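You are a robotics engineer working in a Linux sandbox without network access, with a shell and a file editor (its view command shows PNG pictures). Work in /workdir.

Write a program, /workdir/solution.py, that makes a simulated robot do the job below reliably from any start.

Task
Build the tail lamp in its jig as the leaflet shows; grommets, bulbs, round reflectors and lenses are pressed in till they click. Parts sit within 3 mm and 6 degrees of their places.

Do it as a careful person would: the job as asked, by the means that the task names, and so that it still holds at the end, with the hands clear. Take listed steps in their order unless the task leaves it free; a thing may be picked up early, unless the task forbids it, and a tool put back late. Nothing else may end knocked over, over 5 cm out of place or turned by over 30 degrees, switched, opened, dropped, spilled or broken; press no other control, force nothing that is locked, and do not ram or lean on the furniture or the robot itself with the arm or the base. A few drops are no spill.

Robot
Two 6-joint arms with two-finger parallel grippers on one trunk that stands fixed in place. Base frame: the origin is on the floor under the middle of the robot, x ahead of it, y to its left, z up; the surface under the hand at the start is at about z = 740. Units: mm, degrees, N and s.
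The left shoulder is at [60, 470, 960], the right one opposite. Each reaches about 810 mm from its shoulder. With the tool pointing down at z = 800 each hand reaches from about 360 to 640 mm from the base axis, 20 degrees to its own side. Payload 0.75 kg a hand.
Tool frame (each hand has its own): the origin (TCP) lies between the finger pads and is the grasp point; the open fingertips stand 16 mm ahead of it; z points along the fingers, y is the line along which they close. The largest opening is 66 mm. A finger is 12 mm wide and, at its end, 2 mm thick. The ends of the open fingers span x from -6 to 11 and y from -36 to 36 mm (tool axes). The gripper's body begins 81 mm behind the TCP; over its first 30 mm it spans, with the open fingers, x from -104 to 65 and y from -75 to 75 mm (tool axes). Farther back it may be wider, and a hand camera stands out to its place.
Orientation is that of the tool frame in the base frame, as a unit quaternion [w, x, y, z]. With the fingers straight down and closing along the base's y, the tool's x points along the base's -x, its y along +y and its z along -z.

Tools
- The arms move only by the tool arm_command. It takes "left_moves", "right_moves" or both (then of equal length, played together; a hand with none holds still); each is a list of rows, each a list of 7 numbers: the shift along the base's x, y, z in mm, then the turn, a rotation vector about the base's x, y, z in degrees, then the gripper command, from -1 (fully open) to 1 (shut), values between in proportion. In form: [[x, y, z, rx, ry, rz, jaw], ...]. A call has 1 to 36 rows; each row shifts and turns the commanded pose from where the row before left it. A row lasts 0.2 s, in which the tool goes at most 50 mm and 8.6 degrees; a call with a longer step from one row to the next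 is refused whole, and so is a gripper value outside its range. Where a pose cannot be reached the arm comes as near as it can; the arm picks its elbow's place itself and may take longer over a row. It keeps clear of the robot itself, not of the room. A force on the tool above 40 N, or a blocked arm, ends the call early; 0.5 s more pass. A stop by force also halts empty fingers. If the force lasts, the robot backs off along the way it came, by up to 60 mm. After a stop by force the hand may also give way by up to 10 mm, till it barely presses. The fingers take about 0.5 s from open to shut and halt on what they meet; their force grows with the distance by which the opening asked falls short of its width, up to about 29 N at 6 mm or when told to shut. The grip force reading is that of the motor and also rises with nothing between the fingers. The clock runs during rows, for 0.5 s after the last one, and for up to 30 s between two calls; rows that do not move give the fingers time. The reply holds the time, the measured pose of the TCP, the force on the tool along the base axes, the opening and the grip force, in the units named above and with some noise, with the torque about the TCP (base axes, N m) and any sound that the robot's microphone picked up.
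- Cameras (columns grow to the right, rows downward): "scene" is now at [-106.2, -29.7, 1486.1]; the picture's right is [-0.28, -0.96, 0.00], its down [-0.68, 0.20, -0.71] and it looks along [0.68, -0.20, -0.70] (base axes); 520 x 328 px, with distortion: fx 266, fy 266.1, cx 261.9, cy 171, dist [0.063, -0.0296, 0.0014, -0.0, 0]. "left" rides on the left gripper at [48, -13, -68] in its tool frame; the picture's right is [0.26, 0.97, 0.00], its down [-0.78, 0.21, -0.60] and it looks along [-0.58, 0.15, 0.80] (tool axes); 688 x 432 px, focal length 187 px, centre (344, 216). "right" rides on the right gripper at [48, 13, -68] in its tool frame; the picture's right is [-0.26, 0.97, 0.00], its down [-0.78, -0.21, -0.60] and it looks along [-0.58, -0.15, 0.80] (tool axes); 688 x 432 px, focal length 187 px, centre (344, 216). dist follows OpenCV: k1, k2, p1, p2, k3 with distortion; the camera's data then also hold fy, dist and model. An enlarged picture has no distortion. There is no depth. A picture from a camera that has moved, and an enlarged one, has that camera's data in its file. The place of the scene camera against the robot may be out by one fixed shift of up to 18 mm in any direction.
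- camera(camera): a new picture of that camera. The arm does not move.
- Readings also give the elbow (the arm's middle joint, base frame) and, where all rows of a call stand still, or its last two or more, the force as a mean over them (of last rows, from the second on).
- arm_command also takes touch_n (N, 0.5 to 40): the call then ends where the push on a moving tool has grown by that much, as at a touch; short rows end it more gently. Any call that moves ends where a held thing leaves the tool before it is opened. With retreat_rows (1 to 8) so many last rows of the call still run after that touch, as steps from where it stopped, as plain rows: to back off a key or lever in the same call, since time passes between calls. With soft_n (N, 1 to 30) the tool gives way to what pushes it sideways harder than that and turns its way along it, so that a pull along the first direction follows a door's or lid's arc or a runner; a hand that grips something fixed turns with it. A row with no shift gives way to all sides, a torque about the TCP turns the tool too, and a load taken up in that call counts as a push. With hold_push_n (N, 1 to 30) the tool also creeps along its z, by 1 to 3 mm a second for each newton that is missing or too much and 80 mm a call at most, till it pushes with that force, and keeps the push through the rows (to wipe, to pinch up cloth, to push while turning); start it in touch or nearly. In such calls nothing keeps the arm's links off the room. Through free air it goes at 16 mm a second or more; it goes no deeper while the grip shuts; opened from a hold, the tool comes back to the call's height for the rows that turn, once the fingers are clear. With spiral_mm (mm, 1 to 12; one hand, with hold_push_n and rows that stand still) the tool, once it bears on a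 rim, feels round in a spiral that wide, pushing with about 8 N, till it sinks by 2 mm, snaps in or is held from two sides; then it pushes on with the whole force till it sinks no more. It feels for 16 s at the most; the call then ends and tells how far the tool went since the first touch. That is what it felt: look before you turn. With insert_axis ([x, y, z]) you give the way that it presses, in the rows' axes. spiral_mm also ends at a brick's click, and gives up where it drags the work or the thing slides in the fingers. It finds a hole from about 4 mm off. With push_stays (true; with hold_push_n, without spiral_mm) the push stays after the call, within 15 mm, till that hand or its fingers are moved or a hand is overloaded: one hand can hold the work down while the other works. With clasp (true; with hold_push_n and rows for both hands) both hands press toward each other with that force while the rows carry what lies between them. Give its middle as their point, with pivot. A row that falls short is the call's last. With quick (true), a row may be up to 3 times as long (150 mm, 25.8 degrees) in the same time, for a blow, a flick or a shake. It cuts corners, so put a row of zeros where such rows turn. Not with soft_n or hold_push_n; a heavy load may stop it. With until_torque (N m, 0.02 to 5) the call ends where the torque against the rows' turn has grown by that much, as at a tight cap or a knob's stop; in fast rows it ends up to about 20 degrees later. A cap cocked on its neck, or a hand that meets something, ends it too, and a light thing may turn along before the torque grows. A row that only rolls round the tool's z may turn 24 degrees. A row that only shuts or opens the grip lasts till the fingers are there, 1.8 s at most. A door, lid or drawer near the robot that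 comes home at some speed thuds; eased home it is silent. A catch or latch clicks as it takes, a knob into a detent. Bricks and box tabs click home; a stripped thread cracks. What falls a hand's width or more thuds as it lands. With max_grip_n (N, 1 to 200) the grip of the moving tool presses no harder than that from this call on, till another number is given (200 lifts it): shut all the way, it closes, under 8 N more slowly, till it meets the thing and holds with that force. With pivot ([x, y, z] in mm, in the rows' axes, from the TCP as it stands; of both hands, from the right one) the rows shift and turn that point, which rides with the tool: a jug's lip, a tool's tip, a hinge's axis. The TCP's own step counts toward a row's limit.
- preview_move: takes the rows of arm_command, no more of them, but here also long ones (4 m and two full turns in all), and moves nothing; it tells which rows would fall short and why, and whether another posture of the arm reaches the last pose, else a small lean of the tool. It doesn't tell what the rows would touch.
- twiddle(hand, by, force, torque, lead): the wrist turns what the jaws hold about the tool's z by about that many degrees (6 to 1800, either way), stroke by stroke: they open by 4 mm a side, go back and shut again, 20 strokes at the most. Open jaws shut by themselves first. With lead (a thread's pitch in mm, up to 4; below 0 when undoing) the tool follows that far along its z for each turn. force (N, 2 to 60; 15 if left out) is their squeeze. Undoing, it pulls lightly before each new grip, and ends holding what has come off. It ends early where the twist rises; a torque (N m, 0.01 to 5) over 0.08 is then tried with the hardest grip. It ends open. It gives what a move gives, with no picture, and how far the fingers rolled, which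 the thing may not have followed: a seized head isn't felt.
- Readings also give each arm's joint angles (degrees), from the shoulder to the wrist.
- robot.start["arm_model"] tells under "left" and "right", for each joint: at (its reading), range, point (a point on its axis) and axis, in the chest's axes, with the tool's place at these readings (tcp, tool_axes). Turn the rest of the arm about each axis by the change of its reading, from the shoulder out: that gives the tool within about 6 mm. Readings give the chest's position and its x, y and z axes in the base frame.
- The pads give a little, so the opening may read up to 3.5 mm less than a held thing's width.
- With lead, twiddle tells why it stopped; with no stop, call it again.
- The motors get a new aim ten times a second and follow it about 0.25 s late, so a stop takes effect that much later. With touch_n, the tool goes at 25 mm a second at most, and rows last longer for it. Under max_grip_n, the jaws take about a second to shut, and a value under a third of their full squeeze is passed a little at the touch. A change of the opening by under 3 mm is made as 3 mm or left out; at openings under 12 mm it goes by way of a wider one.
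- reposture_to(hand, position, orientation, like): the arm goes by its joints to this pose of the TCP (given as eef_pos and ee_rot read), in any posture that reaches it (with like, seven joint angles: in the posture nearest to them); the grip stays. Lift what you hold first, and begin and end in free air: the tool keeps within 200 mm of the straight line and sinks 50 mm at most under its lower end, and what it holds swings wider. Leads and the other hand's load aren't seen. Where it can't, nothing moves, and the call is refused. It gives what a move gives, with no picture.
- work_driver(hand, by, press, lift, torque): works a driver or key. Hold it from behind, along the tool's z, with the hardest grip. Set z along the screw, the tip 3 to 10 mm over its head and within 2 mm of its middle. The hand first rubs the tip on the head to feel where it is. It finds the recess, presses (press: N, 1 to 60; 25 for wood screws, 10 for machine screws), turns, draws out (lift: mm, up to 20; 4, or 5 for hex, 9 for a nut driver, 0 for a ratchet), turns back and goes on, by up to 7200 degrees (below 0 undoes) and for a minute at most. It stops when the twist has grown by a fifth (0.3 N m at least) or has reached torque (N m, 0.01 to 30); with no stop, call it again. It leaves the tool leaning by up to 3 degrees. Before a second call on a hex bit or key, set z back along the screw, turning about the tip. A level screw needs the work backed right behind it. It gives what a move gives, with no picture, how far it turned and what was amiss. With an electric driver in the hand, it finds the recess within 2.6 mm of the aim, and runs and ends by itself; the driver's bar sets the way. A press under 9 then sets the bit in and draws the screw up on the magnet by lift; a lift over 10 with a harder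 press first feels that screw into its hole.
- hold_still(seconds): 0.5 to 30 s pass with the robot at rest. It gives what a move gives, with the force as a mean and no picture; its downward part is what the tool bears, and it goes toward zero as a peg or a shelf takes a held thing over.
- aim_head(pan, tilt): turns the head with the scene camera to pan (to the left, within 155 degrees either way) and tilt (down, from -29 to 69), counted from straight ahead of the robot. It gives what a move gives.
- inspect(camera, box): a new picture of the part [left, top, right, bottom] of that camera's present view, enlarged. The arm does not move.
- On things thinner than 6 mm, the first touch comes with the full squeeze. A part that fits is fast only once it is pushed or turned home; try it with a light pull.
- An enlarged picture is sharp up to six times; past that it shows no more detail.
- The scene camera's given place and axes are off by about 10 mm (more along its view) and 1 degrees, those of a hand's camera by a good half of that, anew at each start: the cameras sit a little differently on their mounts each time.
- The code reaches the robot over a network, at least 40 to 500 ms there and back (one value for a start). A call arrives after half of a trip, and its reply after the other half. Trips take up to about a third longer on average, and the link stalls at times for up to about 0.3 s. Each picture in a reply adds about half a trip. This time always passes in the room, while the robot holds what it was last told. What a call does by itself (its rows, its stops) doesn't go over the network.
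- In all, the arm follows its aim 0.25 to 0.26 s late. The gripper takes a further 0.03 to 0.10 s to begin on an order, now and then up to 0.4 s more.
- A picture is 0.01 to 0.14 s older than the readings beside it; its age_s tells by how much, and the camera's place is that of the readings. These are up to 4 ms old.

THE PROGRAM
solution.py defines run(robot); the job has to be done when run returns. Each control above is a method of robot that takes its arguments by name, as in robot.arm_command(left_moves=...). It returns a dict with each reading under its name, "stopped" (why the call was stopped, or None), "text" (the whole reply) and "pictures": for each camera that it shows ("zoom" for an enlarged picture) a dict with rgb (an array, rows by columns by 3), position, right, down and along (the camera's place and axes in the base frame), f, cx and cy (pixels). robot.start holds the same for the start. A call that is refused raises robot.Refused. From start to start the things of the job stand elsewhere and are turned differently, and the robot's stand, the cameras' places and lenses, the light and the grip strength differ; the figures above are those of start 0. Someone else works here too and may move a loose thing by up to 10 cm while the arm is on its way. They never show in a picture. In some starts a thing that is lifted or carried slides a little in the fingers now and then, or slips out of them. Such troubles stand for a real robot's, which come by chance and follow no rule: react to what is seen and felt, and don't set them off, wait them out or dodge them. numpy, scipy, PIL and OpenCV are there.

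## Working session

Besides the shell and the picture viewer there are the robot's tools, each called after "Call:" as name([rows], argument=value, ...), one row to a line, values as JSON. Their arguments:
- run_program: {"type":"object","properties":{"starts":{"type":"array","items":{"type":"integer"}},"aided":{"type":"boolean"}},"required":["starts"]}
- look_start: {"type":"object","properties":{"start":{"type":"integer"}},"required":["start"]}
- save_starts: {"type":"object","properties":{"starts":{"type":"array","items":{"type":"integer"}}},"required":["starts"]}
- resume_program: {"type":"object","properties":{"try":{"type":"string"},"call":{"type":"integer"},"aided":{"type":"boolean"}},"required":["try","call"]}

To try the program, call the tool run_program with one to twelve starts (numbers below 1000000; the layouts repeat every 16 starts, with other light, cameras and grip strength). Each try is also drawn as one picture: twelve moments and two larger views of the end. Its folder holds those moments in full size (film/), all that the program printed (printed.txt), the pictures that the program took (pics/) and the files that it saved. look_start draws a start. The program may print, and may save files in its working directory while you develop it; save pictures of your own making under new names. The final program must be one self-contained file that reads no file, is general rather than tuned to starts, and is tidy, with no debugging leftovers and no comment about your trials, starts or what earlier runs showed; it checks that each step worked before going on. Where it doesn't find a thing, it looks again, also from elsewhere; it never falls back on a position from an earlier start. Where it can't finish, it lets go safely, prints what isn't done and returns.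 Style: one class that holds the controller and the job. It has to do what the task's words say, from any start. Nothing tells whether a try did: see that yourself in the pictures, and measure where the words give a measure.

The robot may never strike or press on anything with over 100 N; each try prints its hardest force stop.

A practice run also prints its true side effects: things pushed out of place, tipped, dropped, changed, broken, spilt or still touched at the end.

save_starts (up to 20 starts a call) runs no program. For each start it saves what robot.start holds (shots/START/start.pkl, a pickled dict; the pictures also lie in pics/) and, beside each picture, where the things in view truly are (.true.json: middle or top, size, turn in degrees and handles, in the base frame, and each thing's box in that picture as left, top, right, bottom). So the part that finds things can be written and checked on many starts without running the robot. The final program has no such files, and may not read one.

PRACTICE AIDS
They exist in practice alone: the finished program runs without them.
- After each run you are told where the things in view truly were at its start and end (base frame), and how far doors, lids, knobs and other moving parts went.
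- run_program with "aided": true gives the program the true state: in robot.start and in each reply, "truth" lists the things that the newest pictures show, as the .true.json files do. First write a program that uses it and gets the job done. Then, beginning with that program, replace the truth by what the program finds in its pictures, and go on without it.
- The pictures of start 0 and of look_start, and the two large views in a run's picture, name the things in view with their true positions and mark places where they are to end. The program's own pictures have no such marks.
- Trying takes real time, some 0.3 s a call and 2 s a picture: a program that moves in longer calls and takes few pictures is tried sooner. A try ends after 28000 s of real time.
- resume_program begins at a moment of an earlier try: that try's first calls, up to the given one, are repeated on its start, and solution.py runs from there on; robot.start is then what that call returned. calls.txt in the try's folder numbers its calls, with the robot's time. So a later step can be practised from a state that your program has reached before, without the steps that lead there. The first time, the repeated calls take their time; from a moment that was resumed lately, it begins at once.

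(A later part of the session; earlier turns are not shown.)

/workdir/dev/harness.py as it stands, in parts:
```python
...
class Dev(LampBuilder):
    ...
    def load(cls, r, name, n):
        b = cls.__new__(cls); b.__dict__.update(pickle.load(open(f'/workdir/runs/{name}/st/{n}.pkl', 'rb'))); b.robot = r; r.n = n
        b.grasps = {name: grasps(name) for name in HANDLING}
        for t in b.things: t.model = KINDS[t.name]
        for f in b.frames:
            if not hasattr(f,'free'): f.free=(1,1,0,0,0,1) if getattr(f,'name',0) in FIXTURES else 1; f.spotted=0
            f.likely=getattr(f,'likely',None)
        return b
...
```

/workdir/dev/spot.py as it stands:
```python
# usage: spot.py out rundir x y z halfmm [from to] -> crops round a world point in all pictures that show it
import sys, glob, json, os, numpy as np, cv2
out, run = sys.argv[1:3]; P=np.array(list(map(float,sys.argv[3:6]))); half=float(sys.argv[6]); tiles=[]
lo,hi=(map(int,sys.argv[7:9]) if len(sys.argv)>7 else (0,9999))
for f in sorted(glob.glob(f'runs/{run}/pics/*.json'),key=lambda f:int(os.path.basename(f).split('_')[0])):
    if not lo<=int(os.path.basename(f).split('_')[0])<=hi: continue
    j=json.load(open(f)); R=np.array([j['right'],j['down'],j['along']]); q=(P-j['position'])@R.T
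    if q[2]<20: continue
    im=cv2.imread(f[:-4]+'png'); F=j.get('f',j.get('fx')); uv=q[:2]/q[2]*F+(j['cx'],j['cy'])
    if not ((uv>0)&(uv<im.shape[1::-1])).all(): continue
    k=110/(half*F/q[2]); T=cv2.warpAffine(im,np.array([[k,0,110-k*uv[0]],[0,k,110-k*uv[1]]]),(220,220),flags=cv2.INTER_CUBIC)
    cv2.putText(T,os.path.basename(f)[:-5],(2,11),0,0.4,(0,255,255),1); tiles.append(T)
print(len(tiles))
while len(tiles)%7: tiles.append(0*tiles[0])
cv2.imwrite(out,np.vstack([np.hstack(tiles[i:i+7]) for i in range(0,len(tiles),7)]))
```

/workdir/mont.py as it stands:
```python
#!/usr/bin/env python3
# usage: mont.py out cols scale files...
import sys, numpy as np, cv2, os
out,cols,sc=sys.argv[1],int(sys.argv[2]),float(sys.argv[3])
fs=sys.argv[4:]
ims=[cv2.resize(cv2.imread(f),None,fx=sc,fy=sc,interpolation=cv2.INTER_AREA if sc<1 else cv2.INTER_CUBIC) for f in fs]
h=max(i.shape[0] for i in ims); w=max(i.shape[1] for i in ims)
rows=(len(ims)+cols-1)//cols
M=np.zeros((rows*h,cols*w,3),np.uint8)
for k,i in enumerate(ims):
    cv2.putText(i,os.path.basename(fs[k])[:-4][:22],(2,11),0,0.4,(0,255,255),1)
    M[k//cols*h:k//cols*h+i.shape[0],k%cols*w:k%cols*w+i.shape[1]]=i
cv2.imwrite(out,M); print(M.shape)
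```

Call:
run_program(starts=[116,117,118,119,120,121,122,123])

```text
start 116: the program ran to its end; ended at 1744 s after 1057 calls; force stops 0; side effects: none; picture: runs/036_start116/film.png
truly, at the start (base frame, mm): lamp jig middle [571.0, -12.0, 756.0], turned -14.0 degrees; lamp housing middle [633.0, 269.0, 764.0], turned -89.0 degrees; reflector bowl middle [706.0, -182.0, 757.0], turned -164.0 degrees; reflector bowl middle [720.0, -313.0, 757.0], turned 124.0 degrees; reflector bowl middle [655.0, -366.0, 762.0], turned -90.0 degrees; reflector bowl middle [654.0, -530.0, 753.0], turned -148.0 degrees; steel collar middle [401.0, -296.0, 761.0], turned 10.0 degrees; steel collar middle [438.0, -304.0, 761.0], turned -64.0 degrees; steel collar middle [400.0, -488.0, 749.0], turned -176.0 degrees; amber bulb middle [494.0, -203.0, 770.0], turned -56.0 degrees; white bulb middle [522.0, -300.0, 770.0], turned 3.0 degrees; white bulb middle [407.0, -379.0, 770.0], turned 103.0 degrees; amber bulb middle [550.0, -446.0, 770.0], turned -104.0 degrees; amber lens middle [524.0, 187.0, 767.0], turned -89.0 degrees; red lens middle [522.0, 317.0, 767.0], turned -89.0 degrees; amber lens middle [439.0, 186.0, 767.0], turned -89.0 degrees
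truly, at the end (base frame, mm): lamp jig middle [462.0, 31.0, 756.0], turned -6.0 degrees; lamp housing middle [463.0, 32.0, 777.0], turned -5.0 degrees; steel collar middle [376.0, 98.0, 775.0], turned -13.0 degrees; steel collar middle [468.0, 90.0, 775.0], turned 38.0 degrees; steel collar middle [560.0, 81.0, 775.0], turned 174.0 degrees; amber bulb middle [555.0, 33.0, 794.0], turned -5.0 degrees; amber lens middle [372.0, 50.0, 803.0], turned -6.0 degrees; red lens middle [464.0, 42.0, 803.0], turned 175.0 degrees; amber lens middle [555.0, 33.0, 803.0], turned -5.0 degrees; round reflector middle [428.0, -13.0, 776.0], turned 45.0 degrees; round reflector middle [488.0, -19.0, 776.0], turned -70.0 degrees; rubber grommet middle [560.0, 81.0, 769.0], turned 100.0 degrees; rubber grommet middle [468.0, 90.0, 769.0], turned -20.0 degrees
The tail lamp is built.

start 117: the program ran to its end; ended at 1423 s after 1008 calls; force stops 0; side effects: none; picture: runs/036_start117/film.png
truly, at the start (base frame, mm): lamp jig middle [511.0, 30.0, 756.0], turned 179.0 degrees; lamp housing middle [528.0, 270.0, 764.0], turned -90.0 degrees; reflector bowl middle [591.0, -212.0, 762.0], turned -156.0 degrees; reflector bowl middle [532.0, -325.0, 762.0], turned 81.0 degrees; reflector bowl middle [623.0, -284.0, 753.0], turned -155.0 degrees; reflector bowl middle [474.0, -494.0, 758.0], turned 64.0 degrees; steel collar middle [465.0, -292.0, 761.0], turned -62.0 degrees; steel collar middle [302.0, -286.0, 761.0], turned -55.0 degrees; steel collar middle [408.0, -459.0, 761.0], turned -86.0 degrees; amber bulb middle [514.0, -202.0, 770.0], turned -35.0 degrees; white bulb middle [632.0, -316.0, 750.0], turned -87.0 degrees; white bulb middle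 [460.0, -377.0, 770.0], turned 157.0 degrees; amber bulb middle [526.0, -512.0, 761.0], turned 99.0 degrees; amber lens middle [418.0, 190.0, 767.0], turned -90.0 degrees; red lens middle [405.0, 388.0, 767.0], turned -101.0 degrees; amber lens middle [333.0, 190.0, 767.0], turned -90.0 degrees
truly, at the end (base frame, mm): lamp jig middle [394.0, 4.0, 756.0], turned 180.0 degrees; lamp housing middle [393.0, 4.0, 777.0], turned -180.0 degrees; reflector bowl middle [301.0, -7.0, 789.0], turned 118.0 degrees; steel collar middle [302.0, -55.0, 775.0], turned -58.0 degrees; steel collar middle [486.0, -54.0, 775.0], turned -87.0 degrees; steel collar middle [394.0, -54.0, 775.0], turned -93.0 degrees; amber bulb middle [302.0, -7.0, 794.0], turned 180.0 degrees; amber lens middle [486.0, -6.0, 803.0], turned 0.0 degrees; red lens middle [394.0, -6.0, 803.0], turned 0.0 degrees; amber lens middle [302.0, -7.0, 803.0], turned -179.0 degrees; round reflector middle [363.0, 51.0, 776.0], turned 7.0 degrees; round reflector middle [423.0, 52.0, 776.0], turned -119.0 degrees; rubber grommet middle [302.0, -55.0, 769.0], turned -96.0 degrees; rubber grommet middle [394.0, -54.0, 769.0], turned 107.0 degrees; rubber grommet middle [486.0, -54.0, 769.0], turned -84.0 degrees; rusty pad pin middle [583.0, 654.0, 921.0], turned -105.0 degrees
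Trying again: the grommet does not go in.
The tail lamp is built.

start 118: the program ran to its end; ended at 1250 s after 861 calls; force stops 0; side effects: none; picture: runs/036_start118/film.png
truly, at the start (base frame, mm): lamp jig middle [480.0, -30.0, 756.0], turned -90.0 degrees; lamp housing middle [528.0, 270.0, 764.0], turned -90.0 degrees; reflector bowl middle [415.0, -464.0, 762.0], turned 78.0 degrees; reflector bowl middle [592.0, -300.0, 762.0], turned -5.0 degrees; reflector bowl middle [555.0, -366.0, 762.0], turned -90.0 degrees; reflector bowl middle [571.0, -517.0, 753.0], turned -19.0 degrees; steel collar middle [507.0, -347.0, 761.0], turned 180.0 degrees; steel collar middle [341.0, -384.0, 761.0], turned -70.0 degrees; steel collar middle [595.0, -464.0, 761.0], turned 15.0 degrees; amber bulb middle [446.0, -219.0, 770.0], turned 79.0 degrees; white bulb middle [452.0, -323.0, 770.0], turned -74.0 degrees; white bulb middle [446.0, -366.0, 770.0], turned -21.0 degrees; amber bulb middle [496.0, -483.0, 761.0], turned -161.0 degrees; amber lens middle [418.0, 190.0, 767.0], turned -90.0 degrees; red lens middle [418.0, 320.0, 767.0], turned -90.0 degrees; amber lens middle [333.0, 190.0, 767.0], turned -90.0 degrees
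truly, at the end (base frame, mm): lamp jig middle [330.0, -24.0, 756.0], turned -93.0 degrees; lamp housing middle [331.0, -24.0, 777.0], turned -93.0 degrees; steel collar middle [389.0, -27.0, 775.0], turned -177.0 degrees; steel collar middle [393.0, 65.0, 775.0], turned -79.0 degrees; steel collar middle [385.0, -119.0, 775.0], turned 37.0 degrees; amber bulb middle [337.0, -116.0, 794.0], turned 88.0 degrees; white bulb middle [342.0, 2.0, 794.0], turned -94.0 degrees; white bulb middle [340.0, -51.0, 794.0], turned 87.0 degrees; amber lens middle [345.0, 67.0, 803.0], turned -93.0 degrees; red lens middle [341.0, -25.0, 803.0], turned -92.0 degrees; amber lens middle [337.0, -116.0, 803.0], turned -93.0 degrees; round reflector middle [284.0, 8.0, 776.0], turned 133.0 degrees; round reflector middle [282.0, -52.0, 776.0], turned 74.0 degrees; rubber grommet middle [385.0, -119.0, 769.0], turned 108.0 degrees; rubber grommet middle [389.0, -27.0, 769.0], turned -150.0 degrees; rubber grommet middle [393.0, 65.0, 769.0], turned 53.0 degrees
The tail lamp is built.

start 119: the program ran to its end; ended at 1273 s after 790 calls; force stops 0; side effects: none; picture: runs/036_start119/film.png
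truly, at the start (base frame, mm): lamp jig middle [515.0, -67.0, 756.0], turned 175.0 degrees; lamp housing middle [540.0, 277.0, 764.0], turned -86.0 degrees; reflector bowl middle [551.0, -214.0, 762.0], turned -89.0 degrees; reflector bowl middle [553.0, -286.0, 762.0], turned -89.0 degrees; reflector bowl middle [587.0, -360.0, 762.0], turned -95.0 degrees; reflector bowl middle [511.0, -530.0, 753.0], turned -14.0 degrees; steel collar middle [425.0, -363.0, 761.0], turned 158.0 degrees; steel collar middle [514.0, -368.0, 761.0], turned 156.0 degrees; steel collar middle [306.0, -456.0, 761.0], turned 76.0 degrees; amber bulb middle [383.0, -203.0, 770.0], turned -172.0 degrees; white bulb middle [486.0, -313.0, 770.0], turned 25.0 degrees; white bulb middle [373.0, -281.0, 770.0], turned 80.0 degrees; amber bulb middle [443.0, -498.0, 761.0], turned -79.0 degrees; amber lens middle [436.0, 190.0, 767.0], turned -86.0 degrees; red lens middle [427.0, 320.0, 767.0], turned -86.0 degrees; amber lens middle [351.0, 184.0, 767.0], turned -86.0 degrees
truly, at the end (base frame, mm): lamp jig middle [403.0, -5.0, 756.0], turned 173.0 degrees; lamp housing middle [402.0, -5.0, 777.0], turned 174.0 degrees; reflector bowl middle [310.0, -4.0, 789.0], turned -85.0 degrees; reflector bowl middle [492.0, -26.0, 789.0], turned 141.0 degrees; steel collar middle [396.0, -63.0, 775.0], turned -169.0 degrees; steel collar middle [487.0, -73.0, 775.0], turned 82.0 degrees; steel collar middle [304.0, -52.0, 775.0], turned 125.0 degrees; amber bulb middle [310.0, -5.0, 794.0], turned 176.0 degrees; white bulb middle [428.0, -18.0, 794.0], turned -7.0 degrees; amber lens middle [493.0, -26.0, 803.0], turned -6.0 degrees; red lens middle [401.0, -15.0, 803.0], turned 174.0 degrees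; amber lens middle [310.0, -5.0, 803.0], turned -6.0 degrees; round reflector middle [437.0, 39.0, 776.0], turned -45.0 degrees; round reflector middle [378.0, 46.0, 776.0], turned -60.0 degrees; rubber grommet middle [487.0, -73.0, 769.0], turned 43.0 degrees; rubber grommet middle [304.0, -53.0, 769.0], turned -19.0 degrees
The tail lamp is built.

start 120: the program ran to its end; ended at 1919 s after 1098 calls; force stops 0; side effects: none; picture: runs/036_start120/film.png
truly, at the start (base frame, mm): lamp jig middle [428.0, -162.0, 756.0], turned -13.0 degrees; lamp housing middle [489.0, 192.0, 764.0], turned -81.0 degrees; reflector bowl middle [536.0, -318.0, 762.0], turned 39.0 degrees; reflector bowl middle [538.0, -404.0, 762.0], turned 165.0 degrees; reflector bowl middle [540.0, -472.0, 762.0], turned -18.0 degrees; reflector bowl middle [505.0, -538.0, 762.0], turned -90.0 degrees; steel collar middle [457.0, -357.0, 761.0], turned -179.0 degrees; steel collar middle [260.0, -429.0, 761.0], turned -22.0 degrees; steel collar middle [261.0, -337.0, 761.0], turned 91.0 degrees; amber bulb middle [382.0, -308.0, 770.0], turned 178.0 degrees; white bulb middle [349.0, -407.0, 770.0], turned 117.0 degrees; white bulb middle [430.0, -466.0, 772.0], turned -90.0 degrees; amber bulb middle [467.0, -594.0, 761.0], turned 57.0 degrees; amber lens middle [393.0, 96.0, 767.0], turned -81.0 degrees; red lens middle [373.0, 225.0, 767.0], turned -81.0 degrees; amber lens middle [309.0, 83.0, 767.0], turned -81.0 degrees
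truly, at the end (base frame, mm): lamp jig middle [369.0, -74.0, 756.0], turned -1.0 degrees; lamp housing middle [369.0, -72.0, 777.0], turned -1.0 degrees; reflector bowl middle [460.0, -64.0, 789.0], turned 43.0 degrees; reflector bowl middle [342.0, -62.0, 789.0], turned 167.0 degrees; reflector bowl middle [277.0, -60.0, 789.0], turned -19.0 degrees; reflector bowl middle [396.0, -63.0, 789.0], turned -94.0 degrees; steel collar middle [278.0, -13.0, 775.0], turned 167.0 degrees; steel collar middle [370.0, -14.0, 775.0], turned -36.0 degrees; steel collar middle [462.0, -16.0, 776.0], turned 168.0 degrees; white bulb middle [342.0, -62.0, 794.0], turned 178.0 degrees; amber lens middle [277.0, -61.0, 803.0], turned -1.0 degrees; red lens middle [369.0, -62.0, 803.0], turned -1.0 degrees; amber lens middle [461.0, -64.0, 803.0], turned 179.0 degrees; round reflector middle [398.0, -121.0, 776.0], turned 173.0 degrees; round reflector middle [338.0, -120.0, 776.0], turned 4.0 degrees; rubber grommet middle [462.0, -16.0, 770.0], turned 168.0 degrees
Trying again: the right hand fell short of its place.
Trying again: the collar is not home.
Trying again: the collar has turned in the fingers.
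The tail lamp is built.

start 121: the program ran to its end; ended at 1352 s after 876 calls; force stops 0; side effects: none; picture: runs/036_start121/film.png
truly, at the start (base frame, mm): lamp jig middle [500.0, -48.0, 756.0], turned -1.0 degrees; lamp housing middle [574.0, 243.0, 764.0], turned -97.0 degrees; reflector bowl middle [555.0, -272.0, 762.0], turned -90.0 degrees; reflector bowl middle [529.0, -342.0, 762.0], turned -105.0 degrees; reflector bowl middle [604.0, -401.0, 762.0], turned -26.0 degrees; reflector bowl middle [536.0, -502.0, 762.0], turned -31.0 degrees; steel collar middle [368.0, -423.0, 761.0], turned 6.0 degrees; steel collar middle [309.0, -353.0, 761.0], turned -119.0 degrees; steel collar middle [290.0, -523.0, 752.0], turned -6.0 degrees; amber bulb middle [307.0, -296.0, 759.0], turned -67.0 degrees; white bulb middle [612.0, -336.0, 761.0], turned -80.0 degrees; white bulb middle [349.0, -329.0, 770.0], turned -116.0 degrees; amber bulb middle [494.0, -563.0, 761.0], turned -97.0 degrees; amber lens middle [441.0, 138.0, 767.0], turned -89.0 degrees; red lens middle [439.0, 268.0, 767.0], turned -89.0 degrees; amber lens middle [356.0, 138.0, 767.0], turned -89.0 degrees
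truly, at the end (base frame, mm): lamp jig middle [396.0, -28.0, 756.0], turned -6.0 degrees; lamp housing middle [396.0, -26.0, 777.0], turned -6.0 degrees; reflector bowl middle [489.0, -26.0, 789.0], turned -132.0 degrees; reflector bowl middle [305.0, -7.0, 789.0], turned -30.0 degrees; steel collar middle [402.0, 31.0, 775.0], turned 7.0 degrees; steel collar middle [311.0, 41.0, 775.0], turned -29.0 degrees; steel collar middle [493.0, 22.0, 775.0], turned 158.0 degrees; amber bulb middle [489.0, -26.0, 794.0], turned 175.0 degrees; white bulb middle [424.0, -19.0, 794.0], turned 173.0 degrees; amber bulb middle [306.0, -7.0, 794.0], turned 173.0 degrees; amber lens middle [306.0, -7.0, 803.0], turned -5.0 degrees; red lens middle [397.0, -16.0, 803.0], turned -6.0 degrees; amber lens middle [489.0, -26.0, 803.0], turned 174.0 degrees; round reflector middle [421.0, -77.0, 776.0], turned -83.0 degrees; round reflector middle [361.0, -71.0, 776.0], turned -163.0 degrees; rubber grommet middle [402.0, 31.0, 769.0], turned 166.0 degrees
The tail lamp is built.

start 122: the program ran to its end; ended at 1720 s after 1080 calls; force stops 0; side effects: none; picture: runs/036_start122/film.png
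truly, at the start (base frame, mm): lamp jig middle [437.0, -50.0, 756.0], turned -1.0 degrees; lamp housing middle [564.0, 281.0, 764.0], turned -97.0 degrees; reflector bowl middle [550.0, -210.0, 762.0], turned -88.0 degrees; reflector bowl middle [553.0, -282.0, 762.0], turned -88.0 degrees; reflector bowl middle [555.0, -354.0, 762.0], turned -88.0 degrees; reflector bowl middle [549.0, -485.0, 758.0], turned -172.0 degrees; steel collar middle [374.0, -268.0, 761.0], turned 81.0 degrees; steel collar middle [505.0, -278.0, 761.0], turned 119.0 degrees; steel collar middle [337.0, -445.0, 761.0], turned -156.0 degrees; amber bulb middle [439.0, -427.0, 770.0], turned -160.0 degrees; white bulb middle [612.0, -282.0, 761.0], turned -75.0 degrees; white bulb middle [488.0, -318.0, 770.0], turned -25.0 degrees; amber bulb middle [494.0, -502.0, 750.0], turned 10.0 degrees; amber lens middle [403.0, 216.0, 767.0], turned -170.0 degrees; red lens middle [408.0, 322.0, 767.0], turned -89.0 degrees; amber lens middle [316.0, 272.0, 767.0], turned -114.0 degrees
truly, at the end (base frame, mm): lamp jig middle [392.0, -20.0, 756.0], turned 0.0 degrees; lamp housing middle [392.0, -19.0, 777.0], turned 0.0 degrees; reflector bowl middle [419.0, -9.0, 789.0], turned -150.0 degrees; reflector bowl middle [484.0, -10.0, 789.0], turned -45.0 degrees; steel collar middle [392.0, 39.0, 775.0], turned 63.0 degrees; steel collar middle [300.0, 39.0, 775.0], turned 120.0 degrees; steel collar middle [484.0, 38.0, 775.0], turned -171.0 degrees; white bulb middle [365.0, -9.0, 794.0], turned 0.0 degrees; amber lens middle [300.0, -9.0, 803.0], turned 180.0 degrees; red lens middle [392.0, -9.0, 803.0], turned 180.0 degrees; amber lens middle [484.0, -10.0, 803.0], turned 0.0 degrees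; round reflector middle [422.0, -67.0, 776.0], turned -77.0 degrees; round reflector middle [362.0, -67.0, 776.0], turned -124.0 degrees; rubber grommet middle [484.0, 38.0, 769.0], turned 119.0 degrees; rusty pad pin middle [583.0, 654.0, 921.0], turned -105.0 degrees; worn brake pad middle [583.0, 653.0, 907.0], turned -105.0 degrees
Trying again: the amber bulb has turned in the fingers.
The tail lamp is built.

start 123: the program ran to its end; ended at 1347 s after 849 calls; force stops 0; side effects: none; picture: runs/036_start123/film.png
truly, at the start (base frame, mm): lamp jig middle [544.0, -31.0, 756.0], turned 171.0 degrees; lamp housing middle [672.0, 287.0, 764.0], turned 101.0 degrees; reflector bowl middle [463.0, -164.0, 758.0], turned -144.0 degrees; reflector bowl middle [724.0, -292.0, 753.0], turned 143.0 degrees; reflector bowl middle [655.0, -366.0, 762.0], turned -90.0 degrees; reflector bowl middle [555.0, -502.0, 753.0], turned -96.0 degrees; steel collar middle [467.0, -271.0, 761.0], turned -36.0 degrees; steel collar middle [417.0, -306.0, 761.0], turned -105.0 degrees; steel collar middle [387.0, -420.0, 752.0], turned -33.0 degrees; amber bulb middle [523.0, -230.0, 770.0], turned -94.0 degrees; white bulb middle [634.0, -283.0, 770.0], turned 157.0 degrees; white bulb middle [611.0, -362.0, 770.0], turned 176.0 degrees; amber bulb middle [652.0, -514.0, 761.0], turned 72.0 degrees; amber lens middle [515.0, 193.0, 767.0], turned -88.0 degrees; red lens middle [510.0, 323.0, 767.0], turned -88.0 degrees; amber lens middle [430.0, 190.0, 767.0], turned -88.0 degrees
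truly, at the end (base frame, mm): lamp jig middle [452.0, 12.0, 756.0], turned 177.0 degrees; lamp housing middle [452.0, 12.0, 777.0], turned 178.0 degrees; reflector bowl middle [478.0, 0.0, 789.0], turned -123.0 degrees; steel collar middle [358.0, -42.0, 775.0], turned -32.0 degrees; steel collar middle [449.0, -46.0, 775.0], turned -97.0 degrees; steel collar middle [541.0, -50.0, 775.0], turned 67.0 degrees; amber bulb middle [359.0, 6.0, 794.0], turned -2.0 degrees; amber lens middle [543.0, -2.0, 803.0], turned -2.0 degrees; red lens middle [451.0, 2.0, 803.0], turned 178.0 degrees; amber lens middle [359.0, 6.0, 803.0], turned -2.0 degrees; round reflector middle [424.0, 61.0, 776.0], turned -74.0 degrees; round reflector middle [484.0, 58.0, 776.0], turned 163.0 degrees; rubber grommet middle [357.0, -42.0, 769.0], turned 18.0 degrees; rubber grommet middle [449.0, -46.0, 769.0], turned 105.0 degrees; rubber grommet middle [541.0, -50.0, 769.0], turned 9.0 degrees
The tail lamp is built.
```

```bash
cd /workdir; python3 dev/spot.py /tmp/m.png 036_start120 462 -16 775 32 150 700
```

```text
29
```

View /tmp/m.png

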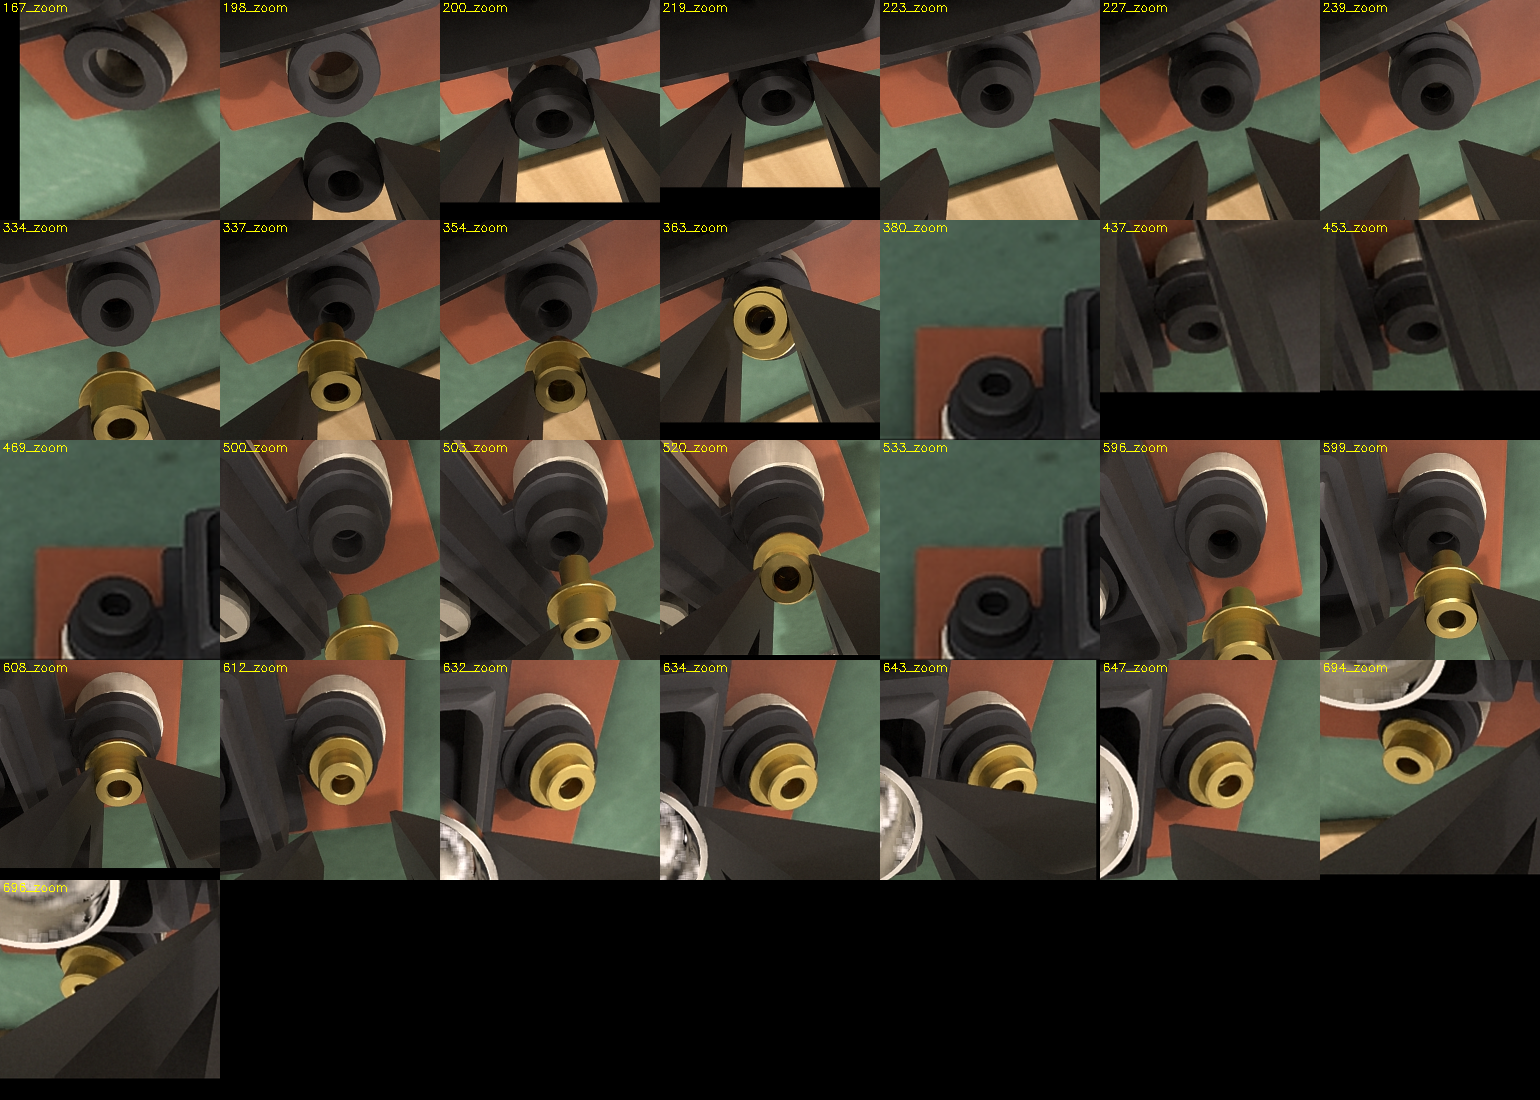

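```bash
cd /workdir; cat > dev/seq.py <<'E'
# usage: seq.py rundir from to (picture numbers) -> pictures with the count of arm calls between them
import sys, glob, os, json
run=sys.argv[1]; lo,hi=map(int,sys.argv[2:4])
pics=sorted((int(os.path.basename(f).split('_')[0]),f) for f in glob.glob(f'runs/{run}/pics/*.json'))[3:]
n=0; k=0
for l in open(f'runs/{run}/calls.txt'):
    i,t,_,name=l.split()[:4]
    if name in ('inspect','camera'):
        p,f=pics[k]; k+=1; pos=json.load(open(f))['position']
        if lo<=p<=hi and (n or pos[2]<1300): print(f'+{n} c{i}/p{p}[{pos[0]:.0f},{pos[1]:.0f},{pos[2]:.0f}]',end=' ')
        n=0
    else: n+=1
print()
E
python3 dev/seq.py 036_start120 330 615; P=runs/036_start120/pics; python3 mont.py /tmp/m.png 5 0.42 $(ls $P/*zoom.png | awk -F/ '{split($NF,a,"_"); n=a[1]+0; if((n>=363&&n<376)||(n>=386&&n<466))print}')
```

```text
+8 c296/p334[449,-78,886] +2 c299/p337[440,-75,870] +15 c315/p354[439,-74,869] +8 c324/p363[441,-71,874] +5 c330/p370[460,-234,871] +8 c339/p379[-112,0,1473] +1 c348/p389[232,-497,912] +1 c350/p391[227,-422,876] +11 c362/p403[339,-4,903] +2 c365/p406[343,-0,885] +12 c378/p420[342,-0,882] +9 c388/p430[341,0,866] +3 c392/p434[341,1,894] +2 c395/p437[330,-0,878] +11 c407/p450[328,-2,890] +2 c410/p453[329,-1,881] +10 c421/p464[328,-2,890] +2 c424/p468[-112,0,1473] +1 c433/p477[423,-68,931] +1 c435/p479[345,-140,881] +1 c437/p481[463,-325,857] +1 c439/p483[580,-271,859] +2 c442/p487[490,-230,866] +12 c455/p500[392,13,870] +2 c458/p503[393,12,856] +15 c474/p520[386,13,845] +3 c478/p524[414,-189,831] +7 c486/p532[-112,0,1473] +1 c495/p542[346,-186,861] +1 c497/p544[439,-96,861] +1 c499/p546[503,-246,858] +6 c506/p553[541,-278,800] +7 c514/p561[371,-158,858] +1 c516/p564[486,-99,860] +1 c518/p566[414,-166,823] +10 c529/p577[379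,-222,869] +7 c537/p585[300,-113,867] +1 c539/p587[338,-167,854] +7 c547/p596[403,1,887] +2 c550/p599[401,-10,868] +8 c559/p608[400,-11,850] +3 c563/p612[401,-9,878] +2 c566/p615[610,-432,876] 
(543, 1445, 3)
```

View /tmp/m.png

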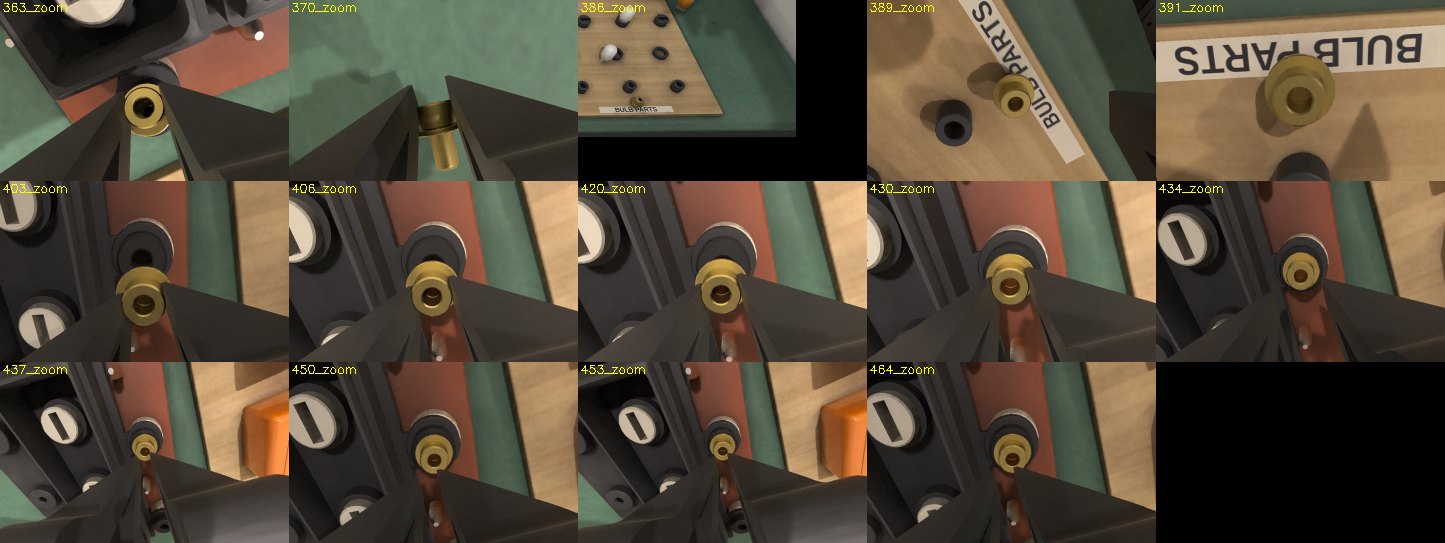

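```bash
cd /workdir; grep -n "clicks" src/*.py | cut -c1-150; python3 - <<'E'
import pickle,glob,collections
C=collections.Counter(); 
for f in sorted(glob.glob('runs/*/log.pkl')):
    h=open(f,'rb'); n=0; seq=[]
    try:
        while True:
            name,k,a=pickle.load(h); x=a.get('heard')
            if x: C[name,str(x)]+=1; seq.append((n,str(x)))
            n+=1
    except Exception: pass
    for i,(n,x) in enumerate(seq):
        if 'pop' in x or 'click' in x: print(f[5:-8],seq[max(i-1,0):i+2])
print(C)
E
python3 dev/seq.py 031_start106 270 480
```

```text
src/b_shapes.py:174:def handling(holds, low, entry=0, push=0, tips=0, clicks=False, stops=(0,)):
src/b_shapes.py:180:    clicks: whether it snaps in; stops: the tilts at which it may be put down.
src/b_shapes.py:183:    return Record(holds=holds, low=low, entry=entry, push=push, tips=tips, clicks=clicks, stops=stops)
src/b_shapes.py:196:    'grommet': handling(22, 10, entry=6.5, push=8, tips=13, clicks=True, stops=(0, 65, 90)),
src/b_shapes.py:199:    'white bulb': handling(BULB_HOLDS, 27.5, entry=11, push=22, tips=4, clicks=True, stops=(0, 90)),
src/b_shapes.py:200:    'amber bulb': handling(BULB_HOLDS, 27.5, entry=11, push=22, tips=4, clicks=True, stops=(0, 90)),
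src/b_shapes.py:201:    'reflector': handling(38, 10, entry=8, push=22, tips=13, clicks=True, stops=(25, 90)),
src/b_shapes.py:202:    'red lens': handling(RED_HOLDS, 20, entry=7, push=10, tips=24, clicks=True, stops=(0, 90)),
src/b_shapes.py:203:    'amber lens': handling(AMBER_HOLDS, 20, entry=7, push=10, tips=24, clicks=True, stops=(0, 90)),
src/d_class.py:49:        self.clicks = 0  # catches heard to take since the last part was fitted, less those heard to come loose
src/d_class.py:214:        latched = [seat for seat in self.seats if seat.part and seat.parent is thing and HANDLING[seat.name].clicks]
src/e_move.py:31:            self.clicks += heard.count('click') + heard.count('snap') - heard.count('pop')
src/g_job.py:291:            return self.clicks > 0 or height() < how.entry - 2.2
src/g_job.py:318:                if self.clicks > 0 or not self.push(arm, over(before, aside, twist / 2), -force * UP):
src/g_job.py:320:                if not how.clicks and height() > before - 1:
src/g_job.py:322:            if self.clicks > 0:
src/g_job.py:331:        """Presses on a part's top with the fingertips, harder and harder till it clicks or is down."""
src/g_job.py:332:        how, top, clicks = HANDLING[part.name], apply(self.world(part), part.model.height * UP), self.clicks
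src/g_job.py:352:        for force in (10, 16, 22, 26, 30, 34) if clicks < how.clicks else (8, 12, 14):
src/g_job.py:353:            if self.clicks > clicks or not self.push(arm, over(apply(self.tool(arm), tip)[2]), -force * UP):
src/g_job.py:370:        """Puts the held part into its seat, presses it till it clicks and looks whether it is home."""
src/g_job.py:372:        self.clicks = min(self.clicks, 0) * (part.name == 'collar')  # a collar may have pulled its grommet loose
src/g_job.py:382:                if self.clicks >= how.clicks and (how.clicks or seen and self.is_home(part, seat)):
src/g_job.py:393:        part.seat, seat.part, self.clicks, nest = seat, part, 0, self.seats[0]
src/g_job.py:395:        if HANDLING[part.name].clicks:
src/g_job.py:412:        if under and (self.clicks > 0 if HANDLING[part.name].clicks else self.is_home(part, under)):
src/g_job.py:446:            if part and self.holds(arm) and self.clicks < 1:
src/g_job.py:453:                    part.found = self.clicks > 0
027_start41 [(237, 'snap'), (333, 'pop'), (336, 'snap')]
028_start53 [(851, 'snap'), (1107, 'pop'), (1140, 'snap')]
028_start59 [(797, 'snap'), (896, 'pop'), (924, 'snap')]
028_start59 [(924, 'snap'), (968, 'pop'), (993, 'snap')]
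028_start59 [(993, 'snap'), (1039, 'pop'), (1067, 'snap')]
028_start59 [(1067, 'snap'), (1113, 'pop'), (1139, 'snap')]
028_start59 [(1139, 'snap'), (1280, 'pop'), (1311, 'snap')]
028_start59 [(1311, 'snap'), (1356, 'pop'), (1386, 'snap')]
028_start63 [(909, 'snap'), (929, 'pop'), (944, 'snap')]
028_start63 [(944, 'snap'), (1001, 'pop'), (1017, 'snap')]
028_start63 [(1017, 'snap'), (1077, 'pop'), (1091, 'snap')]
028_start63 [(1091, 'snap'), (1153, 'pop'), (1170, 'snap')]
028_start63 [(1170, 'snap'), (1234, 'pop'), (1251, 'snap')]
028_start63 [(1251, 'snap'), (1313, 'pop'), (1327, 'snap')]
029_start68 [(300, 'snap'), (415, 'pop'), (449, 'snap')]
029_start70 [(275, 'thud'), (367, 'pop'), (368, 'snap')]
029_start70 [(368, 'snap'), (370, 'pop'), (727, 'snap')]
029_start71 [(213, 'snap'), (293, 'pop'), (294, 'snap')]
029_start78 [(177, 'snap'), (391, 'pop'), (396, 'snap')]
029_start78 [(396, 'snap'), (437, 'pop'), (438, 'snap')]
Counter({('arm_command', 'snap'): 469, ('arm_command', 'pop'): 20, ('arm_command', 'thud'): 4, ('arm_command', 'thud, thud'): 3, ('arm_command', 'thud, thud, thud'): 1})
+10 c243/p275[454,74,867] +3 c247/p279[407,-314,886] +1 c249/p281[452,-283,871] +6 c256/p289[248,40,894] +1 c258/p291[251,37,878] +8 c267/p300[250,35,858] +3 c271/p305[251,36,888] +1 c273/p307[342,-552,884] +1 c275/p309[326,-510,865] +9 c285/p320[379,-38,887] +2 c288/p323[384,-38,872] +8 c297/p332[382,-39,853] +3 c301/p336[383,-38,881] +1 c303/p338[416,-385,864] +1 c305/p341[375,-199,855] +8 c314/p350[442,-31,879] +2 c317/p353[444,-30,864] +10 c328/p365[442,-31,845] +3 c332/p369[444,-28,877] +2 c335/p372[444,-29,865] +8 c344/p381[445,-28,876] +2 c347/p384[443,-26,868] +10 c358/p396[443,-28,876] +2 c361/p399[-112,-0,1474] +1 c370/p409[406,124,890] +1 c372/p411[356,7,893] +3 c376/p415[461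,-298,878] +1 c378/p417[534,-152,868] +7 c386/p426[433,-54,893] +2 c389/p429[433,-54,876] +7 c397/p437[432,-54,862] +3 c401/p441[430,-55,889] +1 c403/p443[632,-435,890] +1 c405/p446[504,-365,869] +9 c415/p456[248,-29,901] +1 c417/p458[248,-29,883] +9 c427/p468[248,-29,869] +3 c431/p472[248,-29,899] +1 c433/p475[447,-300,890] +1 c435/p477[592,-321,875] 
```

```bash
cd /workdir; for r in 027_start41 029_start68 029_start71 029_start78; do echo == $r; grep -v -E "^  (see|NIS)" runs/$r/dbg.txt | grep -B7 -A2 -m2 "pop" | cut -c1-100; done
```

```text
== 027_start41
  set 327 3 [-0.   0.1  0.6]
  hover 327 [-0.   0.1 17.6]
  F0 328 [ 1.3  1.7 16.4] 0.4 [1. 1. 1.] 11.7 
  F4 329 [-0.3  0.5 13.7] 0.1 [3. 5. 2.] 11.7 
  F7 330 [-2.4 -2.1  7.2] 0.9 [1. 2. 4.] 11.7 
  F10 331 [-2.4 -2.1  6.7] 0.9 [5. 7. 4.] 11.7 
  F14 332 [-2.3 -2.6  6.3] 0.9 [1. 4. 7.] 11.7 
!! 333 None pop
  inhand 334 [-0.3 -0.8 -0.  -8.4  3.4 -0. ]
PRESS 338 [0.5 0.7 4. ] 4.1
== 029_start68
  F4 405 [ 1.5 -0.8 14.3] 1.0 [ 4. -4.  9.] 11.6 
  F7 406 [ 0.5  3.8 12.8] 2.2 [-4.  0. 10.] 11.6 
  set 408 1 [ 1.   0.5 -1.4]
  inhand 409 [  0.6  -2.   -0.4 -14.3  -3.9  -2.9]
  set 413 4 [ 1.1 -0.5  1.4]
  hover 413 [ 2.1 -0.5 18.4]
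  F0 414 [ 0.3 -0.2 12.2] 0.2 [-6.  4.  2.] 11.3 
!! 415 None pop
  F4 415 [-2.9  3.8  2.3] 1.0 [ 11. -10.   2.] 11.6 
  F7 416 [-2.3  3.8  2.2] 1.8 [ 2. -4.  5.] 11.6 
== 029_start71
  F0 282 [ 1.   1.4 23.4] 0.4 [-5. -6. 27.] 11.6 
  F4 283 [ 0.9  1.3 23.4] 0.4 [ 1.  0. 20.] 11.6 
  F7 284 [ 0.5  0.9 23.2] 0.5 [-1. -2. 20.] 11.6 
  set 287 2 [0.4 1.  3.3]
  inhand 288 [ 0.4 -0.3  0.4 -0.7 -1.3  0. ]
  set 292 4 [0.2 1.3 6.4]
  hover 292 [ 1.2  1.3 23.4]
!! 293 None pop
  F0 293 [ 1.5  1.9 23.3] 0.5 [ -5. -10.  32.] 11.6 
  F4 294 [ 1.   1.2 23.4] 0.2 [-1. -3. 22.] 11.6 
== 029_start78
  F4 380 [ 2.3  2.8 22.4] 0.7 [ 5.  7. 12.] 11.6 
  F7 381 [ 0.3  0.2 24.5] 0.2 [ 5.  6. 13.] 11.6 
  set 384 2 [1.8 0.7 4.8]
  inhand 385 [-0.   0.1  2.2 14.9  0.6  0.3]
  set 389 4 [-0.7  4.4  8.3]
  hover 389 [ 0.3  4.4 25.3]
  F0 390 [ 0.5  5.5 25.4] 0.9 [ 4.  6. 22.] 11.6 
!! 391 None pop
  F4 391 [-1.2  3.2 26.8] 0.3 [ 6. 11. 13.] 11.6 
  F7 392 [-3.8  2.7 26.4] 0.6 [ 3.  7. 17.] 11.6 
--
  F0 427 [-0.1  1.5 19.1] 0.5 [-3.  2. 27.] 11.6 
  F4 428 [-0.2  1.6 19. ] 0.5 [ 2.  8. 28.] 11.6 
  F7 429 [-0.7  1.7 19.3] 0.5 [-1.  3. 28.] 11.6 
  set 434 4 [-0.5  0.5  2.3]
  hover 434 [ 1.3  1.7 19.3]
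  F0 435 [ 1.8  1.9 18.9] 0.2 [-6. -2. 30.] 11.6 
  F4 436 [ 1.9  1.9 18.8] 0.4 [-3.  3. 32.] 11.6 
!! 437 None pop
  F7 437 [ 1.9  1.8 18.5] 0.4 [-6. -3. 30.] 11.6 
  set 440 2 [ 1.5  1.4 -0.8]
```

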